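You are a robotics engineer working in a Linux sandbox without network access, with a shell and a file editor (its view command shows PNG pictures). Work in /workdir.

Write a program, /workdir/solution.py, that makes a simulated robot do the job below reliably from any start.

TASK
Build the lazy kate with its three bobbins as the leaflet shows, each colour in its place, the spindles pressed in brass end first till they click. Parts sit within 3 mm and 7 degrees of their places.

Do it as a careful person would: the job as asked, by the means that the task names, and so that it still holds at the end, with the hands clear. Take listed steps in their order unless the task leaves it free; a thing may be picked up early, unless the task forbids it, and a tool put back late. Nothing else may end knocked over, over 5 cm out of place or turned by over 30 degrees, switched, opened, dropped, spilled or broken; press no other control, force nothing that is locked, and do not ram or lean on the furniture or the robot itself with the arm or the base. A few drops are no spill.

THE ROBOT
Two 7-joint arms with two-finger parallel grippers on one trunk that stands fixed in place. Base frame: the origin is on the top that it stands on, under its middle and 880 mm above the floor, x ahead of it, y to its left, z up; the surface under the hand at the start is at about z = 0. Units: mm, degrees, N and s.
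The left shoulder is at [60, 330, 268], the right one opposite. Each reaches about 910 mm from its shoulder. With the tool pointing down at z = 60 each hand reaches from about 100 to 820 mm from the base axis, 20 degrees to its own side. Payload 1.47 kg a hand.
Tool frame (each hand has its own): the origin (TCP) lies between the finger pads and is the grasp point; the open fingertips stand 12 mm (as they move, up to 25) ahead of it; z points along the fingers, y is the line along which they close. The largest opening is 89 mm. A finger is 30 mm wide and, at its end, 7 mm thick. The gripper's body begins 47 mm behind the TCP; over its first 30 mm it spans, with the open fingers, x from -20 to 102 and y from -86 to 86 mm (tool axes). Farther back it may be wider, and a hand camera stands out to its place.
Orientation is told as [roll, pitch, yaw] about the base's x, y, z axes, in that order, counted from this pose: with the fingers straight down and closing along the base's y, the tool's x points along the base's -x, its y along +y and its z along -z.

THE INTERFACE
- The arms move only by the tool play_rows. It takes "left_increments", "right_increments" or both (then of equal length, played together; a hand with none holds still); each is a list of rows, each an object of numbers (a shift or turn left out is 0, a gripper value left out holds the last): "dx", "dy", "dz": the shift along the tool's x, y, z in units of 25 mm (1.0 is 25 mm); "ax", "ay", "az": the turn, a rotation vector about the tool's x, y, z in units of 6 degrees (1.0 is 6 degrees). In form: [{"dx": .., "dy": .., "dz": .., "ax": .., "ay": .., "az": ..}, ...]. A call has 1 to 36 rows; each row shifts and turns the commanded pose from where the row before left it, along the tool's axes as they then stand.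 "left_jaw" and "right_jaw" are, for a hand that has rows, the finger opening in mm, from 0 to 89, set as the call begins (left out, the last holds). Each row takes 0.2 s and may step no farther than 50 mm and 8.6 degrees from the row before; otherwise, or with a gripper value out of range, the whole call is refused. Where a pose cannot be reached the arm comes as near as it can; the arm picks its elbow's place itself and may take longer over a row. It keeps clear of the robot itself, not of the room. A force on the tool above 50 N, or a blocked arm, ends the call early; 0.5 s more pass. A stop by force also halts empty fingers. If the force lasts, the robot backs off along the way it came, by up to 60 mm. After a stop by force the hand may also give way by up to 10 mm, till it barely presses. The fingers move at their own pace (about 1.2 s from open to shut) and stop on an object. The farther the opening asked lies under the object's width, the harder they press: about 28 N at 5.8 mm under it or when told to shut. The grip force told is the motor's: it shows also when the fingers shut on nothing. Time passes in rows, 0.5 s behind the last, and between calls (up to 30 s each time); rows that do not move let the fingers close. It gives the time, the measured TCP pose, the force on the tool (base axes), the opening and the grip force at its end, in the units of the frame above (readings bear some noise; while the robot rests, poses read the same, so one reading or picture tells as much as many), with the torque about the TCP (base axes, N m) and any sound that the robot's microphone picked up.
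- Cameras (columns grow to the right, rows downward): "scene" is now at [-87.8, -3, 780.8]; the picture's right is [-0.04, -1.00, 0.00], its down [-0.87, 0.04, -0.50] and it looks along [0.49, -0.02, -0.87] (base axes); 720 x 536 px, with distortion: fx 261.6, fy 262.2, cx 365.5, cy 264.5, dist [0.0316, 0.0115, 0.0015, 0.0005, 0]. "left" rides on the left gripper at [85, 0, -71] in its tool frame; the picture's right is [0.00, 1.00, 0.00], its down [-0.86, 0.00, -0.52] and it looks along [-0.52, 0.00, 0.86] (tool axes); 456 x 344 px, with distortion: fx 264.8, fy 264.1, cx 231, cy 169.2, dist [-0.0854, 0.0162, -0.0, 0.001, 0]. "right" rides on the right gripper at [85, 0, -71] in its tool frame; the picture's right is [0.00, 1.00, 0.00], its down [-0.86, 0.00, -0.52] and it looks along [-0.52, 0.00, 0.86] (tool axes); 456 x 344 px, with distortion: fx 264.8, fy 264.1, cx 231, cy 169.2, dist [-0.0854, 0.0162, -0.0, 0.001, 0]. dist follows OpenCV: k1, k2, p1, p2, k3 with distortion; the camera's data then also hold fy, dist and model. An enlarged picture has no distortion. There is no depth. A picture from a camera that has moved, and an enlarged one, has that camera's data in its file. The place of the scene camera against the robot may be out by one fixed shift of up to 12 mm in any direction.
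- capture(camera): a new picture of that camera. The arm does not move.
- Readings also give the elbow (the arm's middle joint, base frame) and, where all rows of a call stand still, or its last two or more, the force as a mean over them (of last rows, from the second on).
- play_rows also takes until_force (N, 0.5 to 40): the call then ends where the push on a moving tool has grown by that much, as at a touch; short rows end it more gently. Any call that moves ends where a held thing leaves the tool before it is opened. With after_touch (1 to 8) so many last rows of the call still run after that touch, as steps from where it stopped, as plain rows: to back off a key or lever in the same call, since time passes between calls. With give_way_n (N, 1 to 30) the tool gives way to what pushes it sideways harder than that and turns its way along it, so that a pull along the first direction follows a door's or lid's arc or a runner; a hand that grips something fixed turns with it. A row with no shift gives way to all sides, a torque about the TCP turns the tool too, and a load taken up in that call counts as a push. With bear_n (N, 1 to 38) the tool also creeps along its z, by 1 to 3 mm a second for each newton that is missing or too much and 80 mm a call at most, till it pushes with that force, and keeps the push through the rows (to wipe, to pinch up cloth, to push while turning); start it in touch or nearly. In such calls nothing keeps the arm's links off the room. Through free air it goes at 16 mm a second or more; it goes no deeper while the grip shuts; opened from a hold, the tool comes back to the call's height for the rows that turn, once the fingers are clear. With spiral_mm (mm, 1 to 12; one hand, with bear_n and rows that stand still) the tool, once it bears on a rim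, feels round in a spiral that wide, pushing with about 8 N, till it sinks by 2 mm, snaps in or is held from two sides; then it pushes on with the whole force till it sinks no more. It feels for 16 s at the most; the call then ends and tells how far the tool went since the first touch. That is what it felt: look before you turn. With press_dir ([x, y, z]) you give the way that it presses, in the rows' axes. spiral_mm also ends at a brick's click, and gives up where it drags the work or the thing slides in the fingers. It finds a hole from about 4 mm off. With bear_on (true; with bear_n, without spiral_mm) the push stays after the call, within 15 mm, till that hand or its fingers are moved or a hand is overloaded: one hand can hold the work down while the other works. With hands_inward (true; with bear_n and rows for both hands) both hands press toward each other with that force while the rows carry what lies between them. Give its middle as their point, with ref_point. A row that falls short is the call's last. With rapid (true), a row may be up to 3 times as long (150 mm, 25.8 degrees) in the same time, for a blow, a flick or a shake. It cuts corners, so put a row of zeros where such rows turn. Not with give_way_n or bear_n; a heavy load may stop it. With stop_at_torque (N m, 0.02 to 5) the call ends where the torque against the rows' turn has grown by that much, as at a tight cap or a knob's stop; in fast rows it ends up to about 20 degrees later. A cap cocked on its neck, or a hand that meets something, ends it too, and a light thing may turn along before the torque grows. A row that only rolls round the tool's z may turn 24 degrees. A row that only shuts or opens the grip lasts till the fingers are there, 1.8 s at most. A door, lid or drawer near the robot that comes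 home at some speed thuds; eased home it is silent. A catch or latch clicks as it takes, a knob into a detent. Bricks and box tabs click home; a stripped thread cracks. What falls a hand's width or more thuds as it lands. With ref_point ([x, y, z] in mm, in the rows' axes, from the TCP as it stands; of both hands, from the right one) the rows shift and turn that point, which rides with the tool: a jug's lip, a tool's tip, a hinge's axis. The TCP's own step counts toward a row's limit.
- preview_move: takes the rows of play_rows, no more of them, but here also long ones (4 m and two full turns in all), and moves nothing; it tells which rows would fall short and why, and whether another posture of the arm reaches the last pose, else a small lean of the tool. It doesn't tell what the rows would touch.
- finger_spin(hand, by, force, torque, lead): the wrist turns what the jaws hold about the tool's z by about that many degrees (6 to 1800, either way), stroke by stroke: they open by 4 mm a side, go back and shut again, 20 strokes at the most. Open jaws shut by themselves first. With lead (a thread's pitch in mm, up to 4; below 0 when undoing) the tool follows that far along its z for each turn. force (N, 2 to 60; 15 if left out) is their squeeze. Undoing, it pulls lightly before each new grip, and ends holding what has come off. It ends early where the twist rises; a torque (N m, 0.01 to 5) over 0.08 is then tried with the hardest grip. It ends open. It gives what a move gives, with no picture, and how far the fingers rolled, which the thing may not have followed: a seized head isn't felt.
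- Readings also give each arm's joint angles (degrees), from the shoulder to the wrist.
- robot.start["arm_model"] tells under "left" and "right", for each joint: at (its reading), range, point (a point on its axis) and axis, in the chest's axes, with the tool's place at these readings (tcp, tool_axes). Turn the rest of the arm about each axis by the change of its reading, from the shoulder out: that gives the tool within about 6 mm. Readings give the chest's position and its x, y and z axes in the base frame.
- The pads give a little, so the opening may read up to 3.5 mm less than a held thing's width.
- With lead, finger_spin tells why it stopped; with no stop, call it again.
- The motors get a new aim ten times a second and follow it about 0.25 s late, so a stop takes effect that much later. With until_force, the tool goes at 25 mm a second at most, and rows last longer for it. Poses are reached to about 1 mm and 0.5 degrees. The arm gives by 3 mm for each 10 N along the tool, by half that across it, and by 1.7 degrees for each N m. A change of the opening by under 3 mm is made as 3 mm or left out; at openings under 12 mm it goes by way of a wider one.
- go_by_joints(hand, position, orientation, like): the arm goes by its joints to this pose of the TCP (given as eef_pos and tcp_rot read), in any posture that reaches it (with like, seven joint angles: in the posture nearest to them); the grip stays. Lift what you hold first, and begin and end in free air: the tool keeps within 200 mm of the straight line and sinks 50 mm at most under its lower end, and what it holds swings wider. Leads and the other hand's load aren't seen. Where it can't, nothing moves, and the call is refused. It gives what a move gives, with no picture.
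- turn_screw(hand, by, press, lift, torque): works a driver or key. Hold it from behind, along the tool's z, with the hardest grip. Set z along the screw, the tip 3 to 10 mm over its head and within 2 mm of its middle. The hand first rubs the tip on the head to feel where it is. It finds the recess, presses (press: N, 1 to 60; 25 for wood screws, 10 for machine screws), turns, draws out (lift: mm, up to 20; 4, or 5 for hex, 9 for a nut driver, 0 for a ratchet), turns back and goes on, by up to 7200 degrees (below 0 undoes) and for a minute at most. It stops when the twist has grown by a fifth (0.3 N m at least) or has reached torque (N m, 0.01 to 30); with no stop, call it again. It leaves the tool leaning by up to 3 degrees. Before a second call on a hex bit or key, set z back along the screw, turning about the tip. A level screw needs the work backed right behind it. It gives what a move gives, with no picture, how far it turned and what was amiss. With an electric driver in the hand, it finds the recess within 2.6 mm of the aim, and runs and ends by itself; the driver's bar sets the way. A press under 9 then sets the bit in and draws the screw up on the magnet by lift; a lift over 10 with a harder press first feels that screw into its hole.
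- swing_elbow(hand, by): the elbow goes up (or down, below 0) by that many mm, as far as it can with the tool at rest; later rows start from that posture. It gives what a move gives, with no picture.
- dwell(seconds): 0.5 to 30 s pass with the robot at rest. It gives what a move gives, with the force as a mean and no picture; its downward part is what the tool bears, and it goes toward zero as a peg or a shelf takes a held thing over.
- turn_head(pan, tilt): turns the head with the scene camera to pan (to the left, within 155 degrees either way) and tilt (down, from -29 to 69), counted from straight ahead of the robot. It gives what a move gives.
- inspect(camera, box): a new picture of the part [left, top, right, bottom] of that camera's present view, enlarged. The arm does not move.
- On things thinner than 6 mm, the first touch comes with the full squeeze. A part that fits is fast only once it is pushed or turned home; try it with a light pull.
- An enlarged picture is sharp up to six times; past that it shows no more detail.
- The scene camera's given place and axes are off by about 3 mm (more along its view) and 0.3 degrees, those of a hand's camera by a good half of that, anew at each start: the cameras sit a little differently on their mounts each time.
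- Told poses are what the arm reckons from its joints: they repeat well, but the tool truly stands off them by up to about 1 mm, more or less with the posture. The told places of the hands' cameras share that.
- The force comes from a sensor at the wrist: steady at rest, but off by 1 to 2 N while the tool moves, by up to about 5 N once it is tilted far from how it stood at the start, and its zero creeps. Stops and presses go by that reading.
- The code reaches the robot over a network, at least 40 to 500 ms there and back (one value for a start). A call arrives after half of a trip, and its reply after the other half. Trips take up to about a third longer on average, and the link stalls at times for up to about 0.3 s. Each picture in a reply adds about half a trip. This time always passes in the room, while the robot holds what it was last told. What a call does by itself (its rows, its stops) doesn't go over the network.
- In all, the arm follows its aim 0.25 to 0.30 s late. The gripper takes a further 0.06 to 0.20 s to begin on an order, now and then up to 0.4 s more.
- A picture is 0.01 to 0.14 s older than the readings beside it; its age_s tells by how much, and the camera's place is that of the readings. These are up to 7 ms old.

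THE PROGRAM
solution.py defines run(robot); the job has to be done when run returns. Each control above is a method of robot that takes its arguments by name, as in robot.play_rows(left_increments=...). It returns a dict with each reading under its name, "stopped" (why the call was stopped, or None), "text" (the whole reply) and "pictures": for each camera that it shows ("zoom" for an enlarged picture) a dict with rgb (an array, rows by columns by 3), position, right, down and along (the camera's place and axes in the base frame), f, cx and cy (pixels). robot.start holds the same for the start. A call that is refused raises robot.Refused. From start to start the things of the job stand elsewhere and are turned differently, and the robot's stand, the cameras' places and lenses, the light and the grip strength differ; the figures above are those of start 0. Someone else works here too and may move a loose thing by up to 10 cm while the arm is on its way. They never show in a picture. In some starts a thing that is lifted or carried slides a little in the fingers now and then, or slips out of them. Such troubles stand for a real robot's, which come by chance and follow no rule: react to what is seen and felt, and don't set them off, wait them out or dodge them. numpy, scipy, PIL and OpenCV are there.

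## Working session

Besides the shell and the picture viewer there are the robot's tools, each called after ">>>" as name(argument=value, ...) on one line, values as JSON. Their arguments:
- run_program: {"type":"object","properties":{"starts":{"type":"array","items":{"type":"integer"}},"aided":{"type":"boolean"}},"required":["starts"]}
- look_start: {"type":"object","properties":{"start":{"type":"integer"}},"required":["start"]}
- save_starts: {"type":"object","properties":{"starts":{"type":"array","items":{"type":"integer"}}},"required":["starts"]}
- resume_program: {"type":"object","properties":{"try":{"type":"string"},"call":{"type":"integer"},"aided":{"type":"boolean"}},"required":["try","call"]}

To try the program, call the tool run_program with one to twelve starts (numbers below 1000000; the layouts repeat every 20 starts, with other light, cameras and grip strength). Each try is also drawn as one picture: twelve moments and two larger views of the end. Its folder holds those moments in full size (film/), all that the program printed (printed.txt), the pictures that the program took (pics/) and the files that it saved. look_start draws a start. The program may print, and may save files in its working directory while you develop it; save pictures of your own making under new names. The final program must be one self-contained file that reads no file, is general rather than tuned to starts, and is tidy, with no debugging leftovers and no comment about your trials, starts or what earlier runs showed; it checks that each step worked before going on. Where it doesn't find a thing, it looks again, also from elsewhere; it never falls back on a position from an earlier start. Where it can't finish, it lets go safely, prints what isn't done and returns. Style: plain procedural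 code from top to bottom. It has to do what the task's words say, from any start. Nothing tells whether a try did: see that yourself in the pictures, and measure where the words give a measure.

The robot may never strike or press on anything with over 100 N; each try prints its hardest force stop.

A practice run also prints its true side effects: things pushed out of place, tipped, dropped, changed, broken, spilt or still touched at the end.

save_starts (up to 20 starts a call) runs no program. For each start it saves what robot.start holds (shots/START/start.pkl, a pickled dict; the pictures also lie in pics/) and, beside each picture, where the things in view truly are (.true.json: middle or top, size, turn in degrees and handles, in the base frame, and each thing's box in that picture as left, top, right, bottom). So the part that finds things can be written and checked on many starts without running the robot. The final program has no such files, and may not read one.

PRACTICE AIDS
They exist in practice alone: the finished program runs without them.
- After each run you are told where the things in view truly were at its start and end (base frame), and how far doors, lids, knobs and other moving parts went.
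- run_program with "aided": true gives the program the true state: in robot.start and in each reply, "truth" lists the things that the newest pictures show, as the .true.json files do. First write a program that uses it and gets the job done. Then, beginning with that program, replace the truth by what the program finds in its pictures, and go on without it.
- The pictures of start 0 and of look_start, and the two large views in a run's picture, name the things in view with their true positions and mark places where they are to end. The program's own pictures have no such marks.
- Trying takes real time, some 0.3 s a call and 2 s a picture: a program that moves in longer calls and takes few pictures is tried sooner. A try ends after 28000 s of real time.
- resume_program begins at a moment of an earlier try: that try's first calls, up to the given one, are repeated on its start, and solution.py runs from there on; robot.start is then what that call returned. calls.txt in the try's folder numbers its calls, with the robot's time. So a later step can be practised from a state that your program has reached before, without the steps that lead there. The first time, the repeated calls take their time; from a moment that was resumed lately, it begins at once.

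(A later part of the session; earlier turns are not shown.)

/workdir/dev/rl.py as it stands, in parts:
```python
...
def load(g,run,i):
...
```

View /workdir/m1.png

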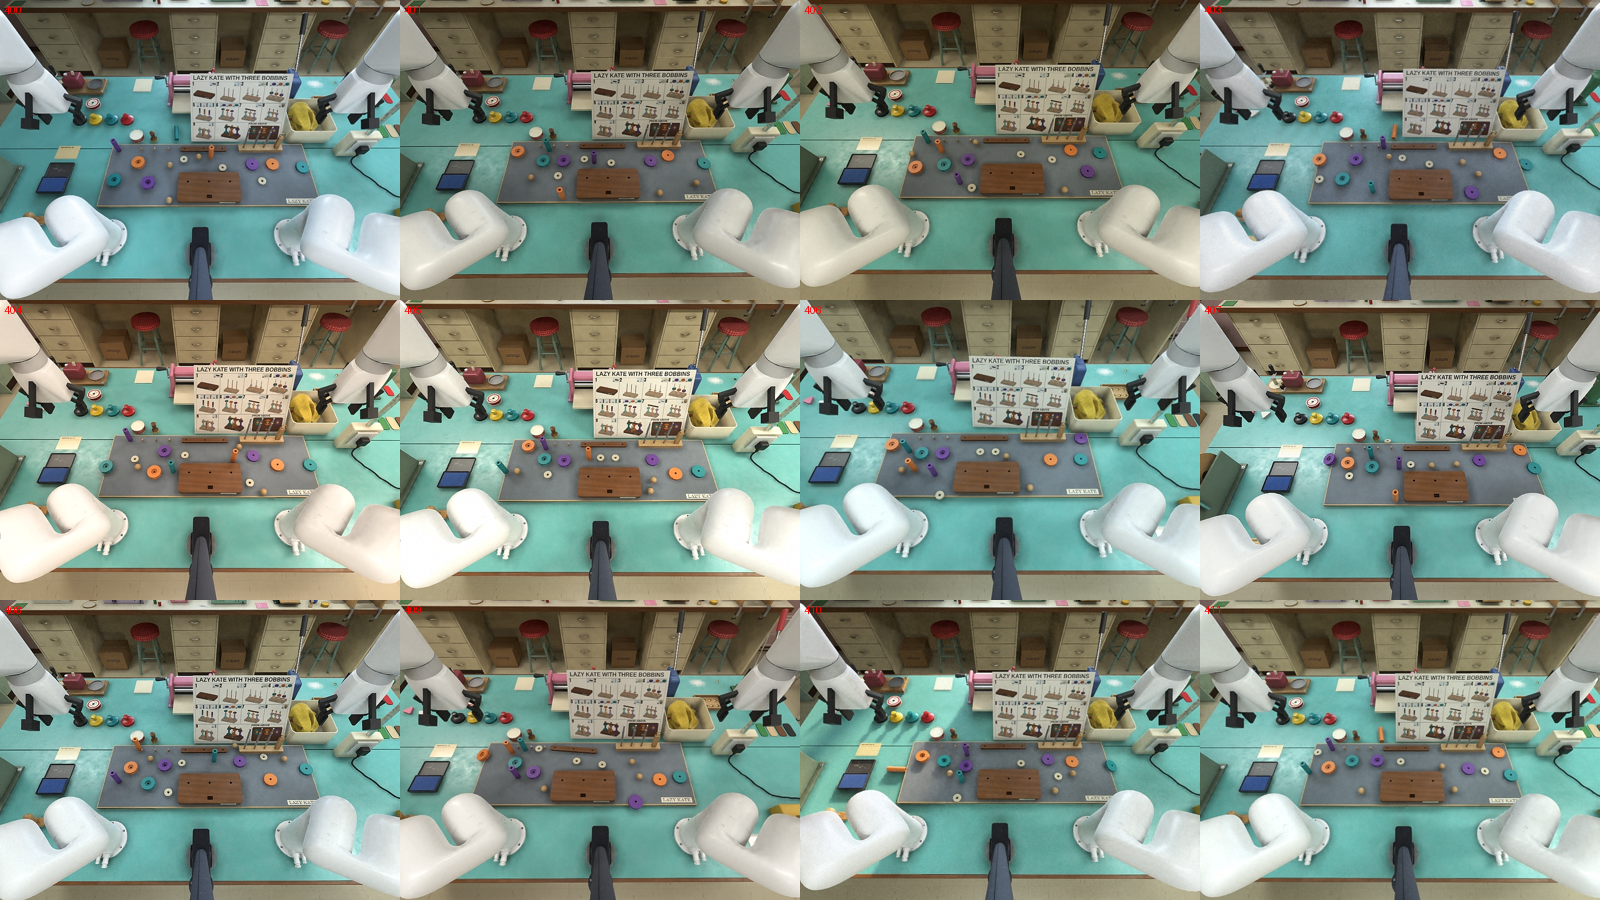

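```bash
cd /workdir; python3 - <<'EOF'
import glob, json
import numpy as np
from PIL import Image, ImageDraw
dirs = sorted(glob.glob('/workdir/runs/034_start*'))
W,H=400,300
sheet = Image.new('RGB', (W*4,H*3))
for i,d in enumerate(dirs):
    best=None
    for f in sorted(glob.glob(d+'/pics/*_zoom.json'))[:12]:
        j=json.load(open(f))
        if j['position'][2]>700 and j['f']>700:
            p,a=j['position'],j['along']
            im=np.asarray(Image.open(f[:-5]+'.png').convert('RGB')).astype(float)
            ray=np.array(a)+np.array(j['right'])*(im.shape[1]/2-j['cx'])/j['f']+np.array(j['down'])*(im.shape[0]/2-j['cy'])/j['f']
            x=p[0]+ray[0]*(120-p[2])/ray[2]
            if best is None or x>best[0]: best=(x,f)
    im=Image.open(best[1][:-5]+'.png').convert('RGB'); im.thumbnail((W,H))
    ImageDraw.Draw(im).text((4,4),d[-3:],fill=(255,0,0))
    sheet.paste(im,(W*(i%4),H*(i//4)))
sheet.save('/workdir/m1.png')
EOF
```

```text
(no output)
```

View /workdir/m1.png

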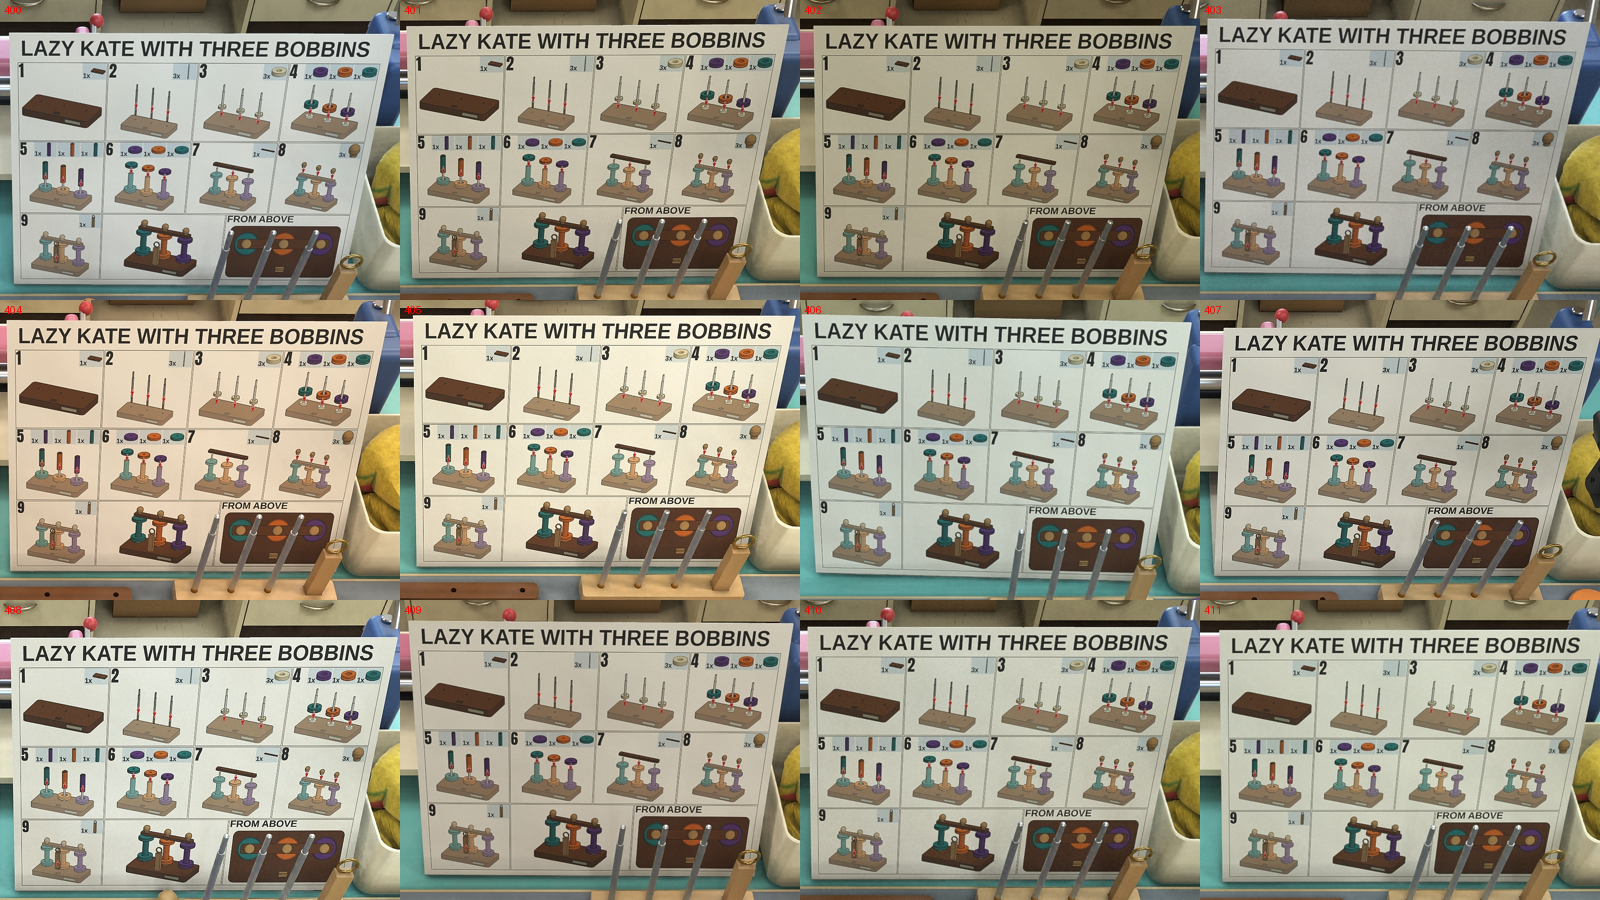

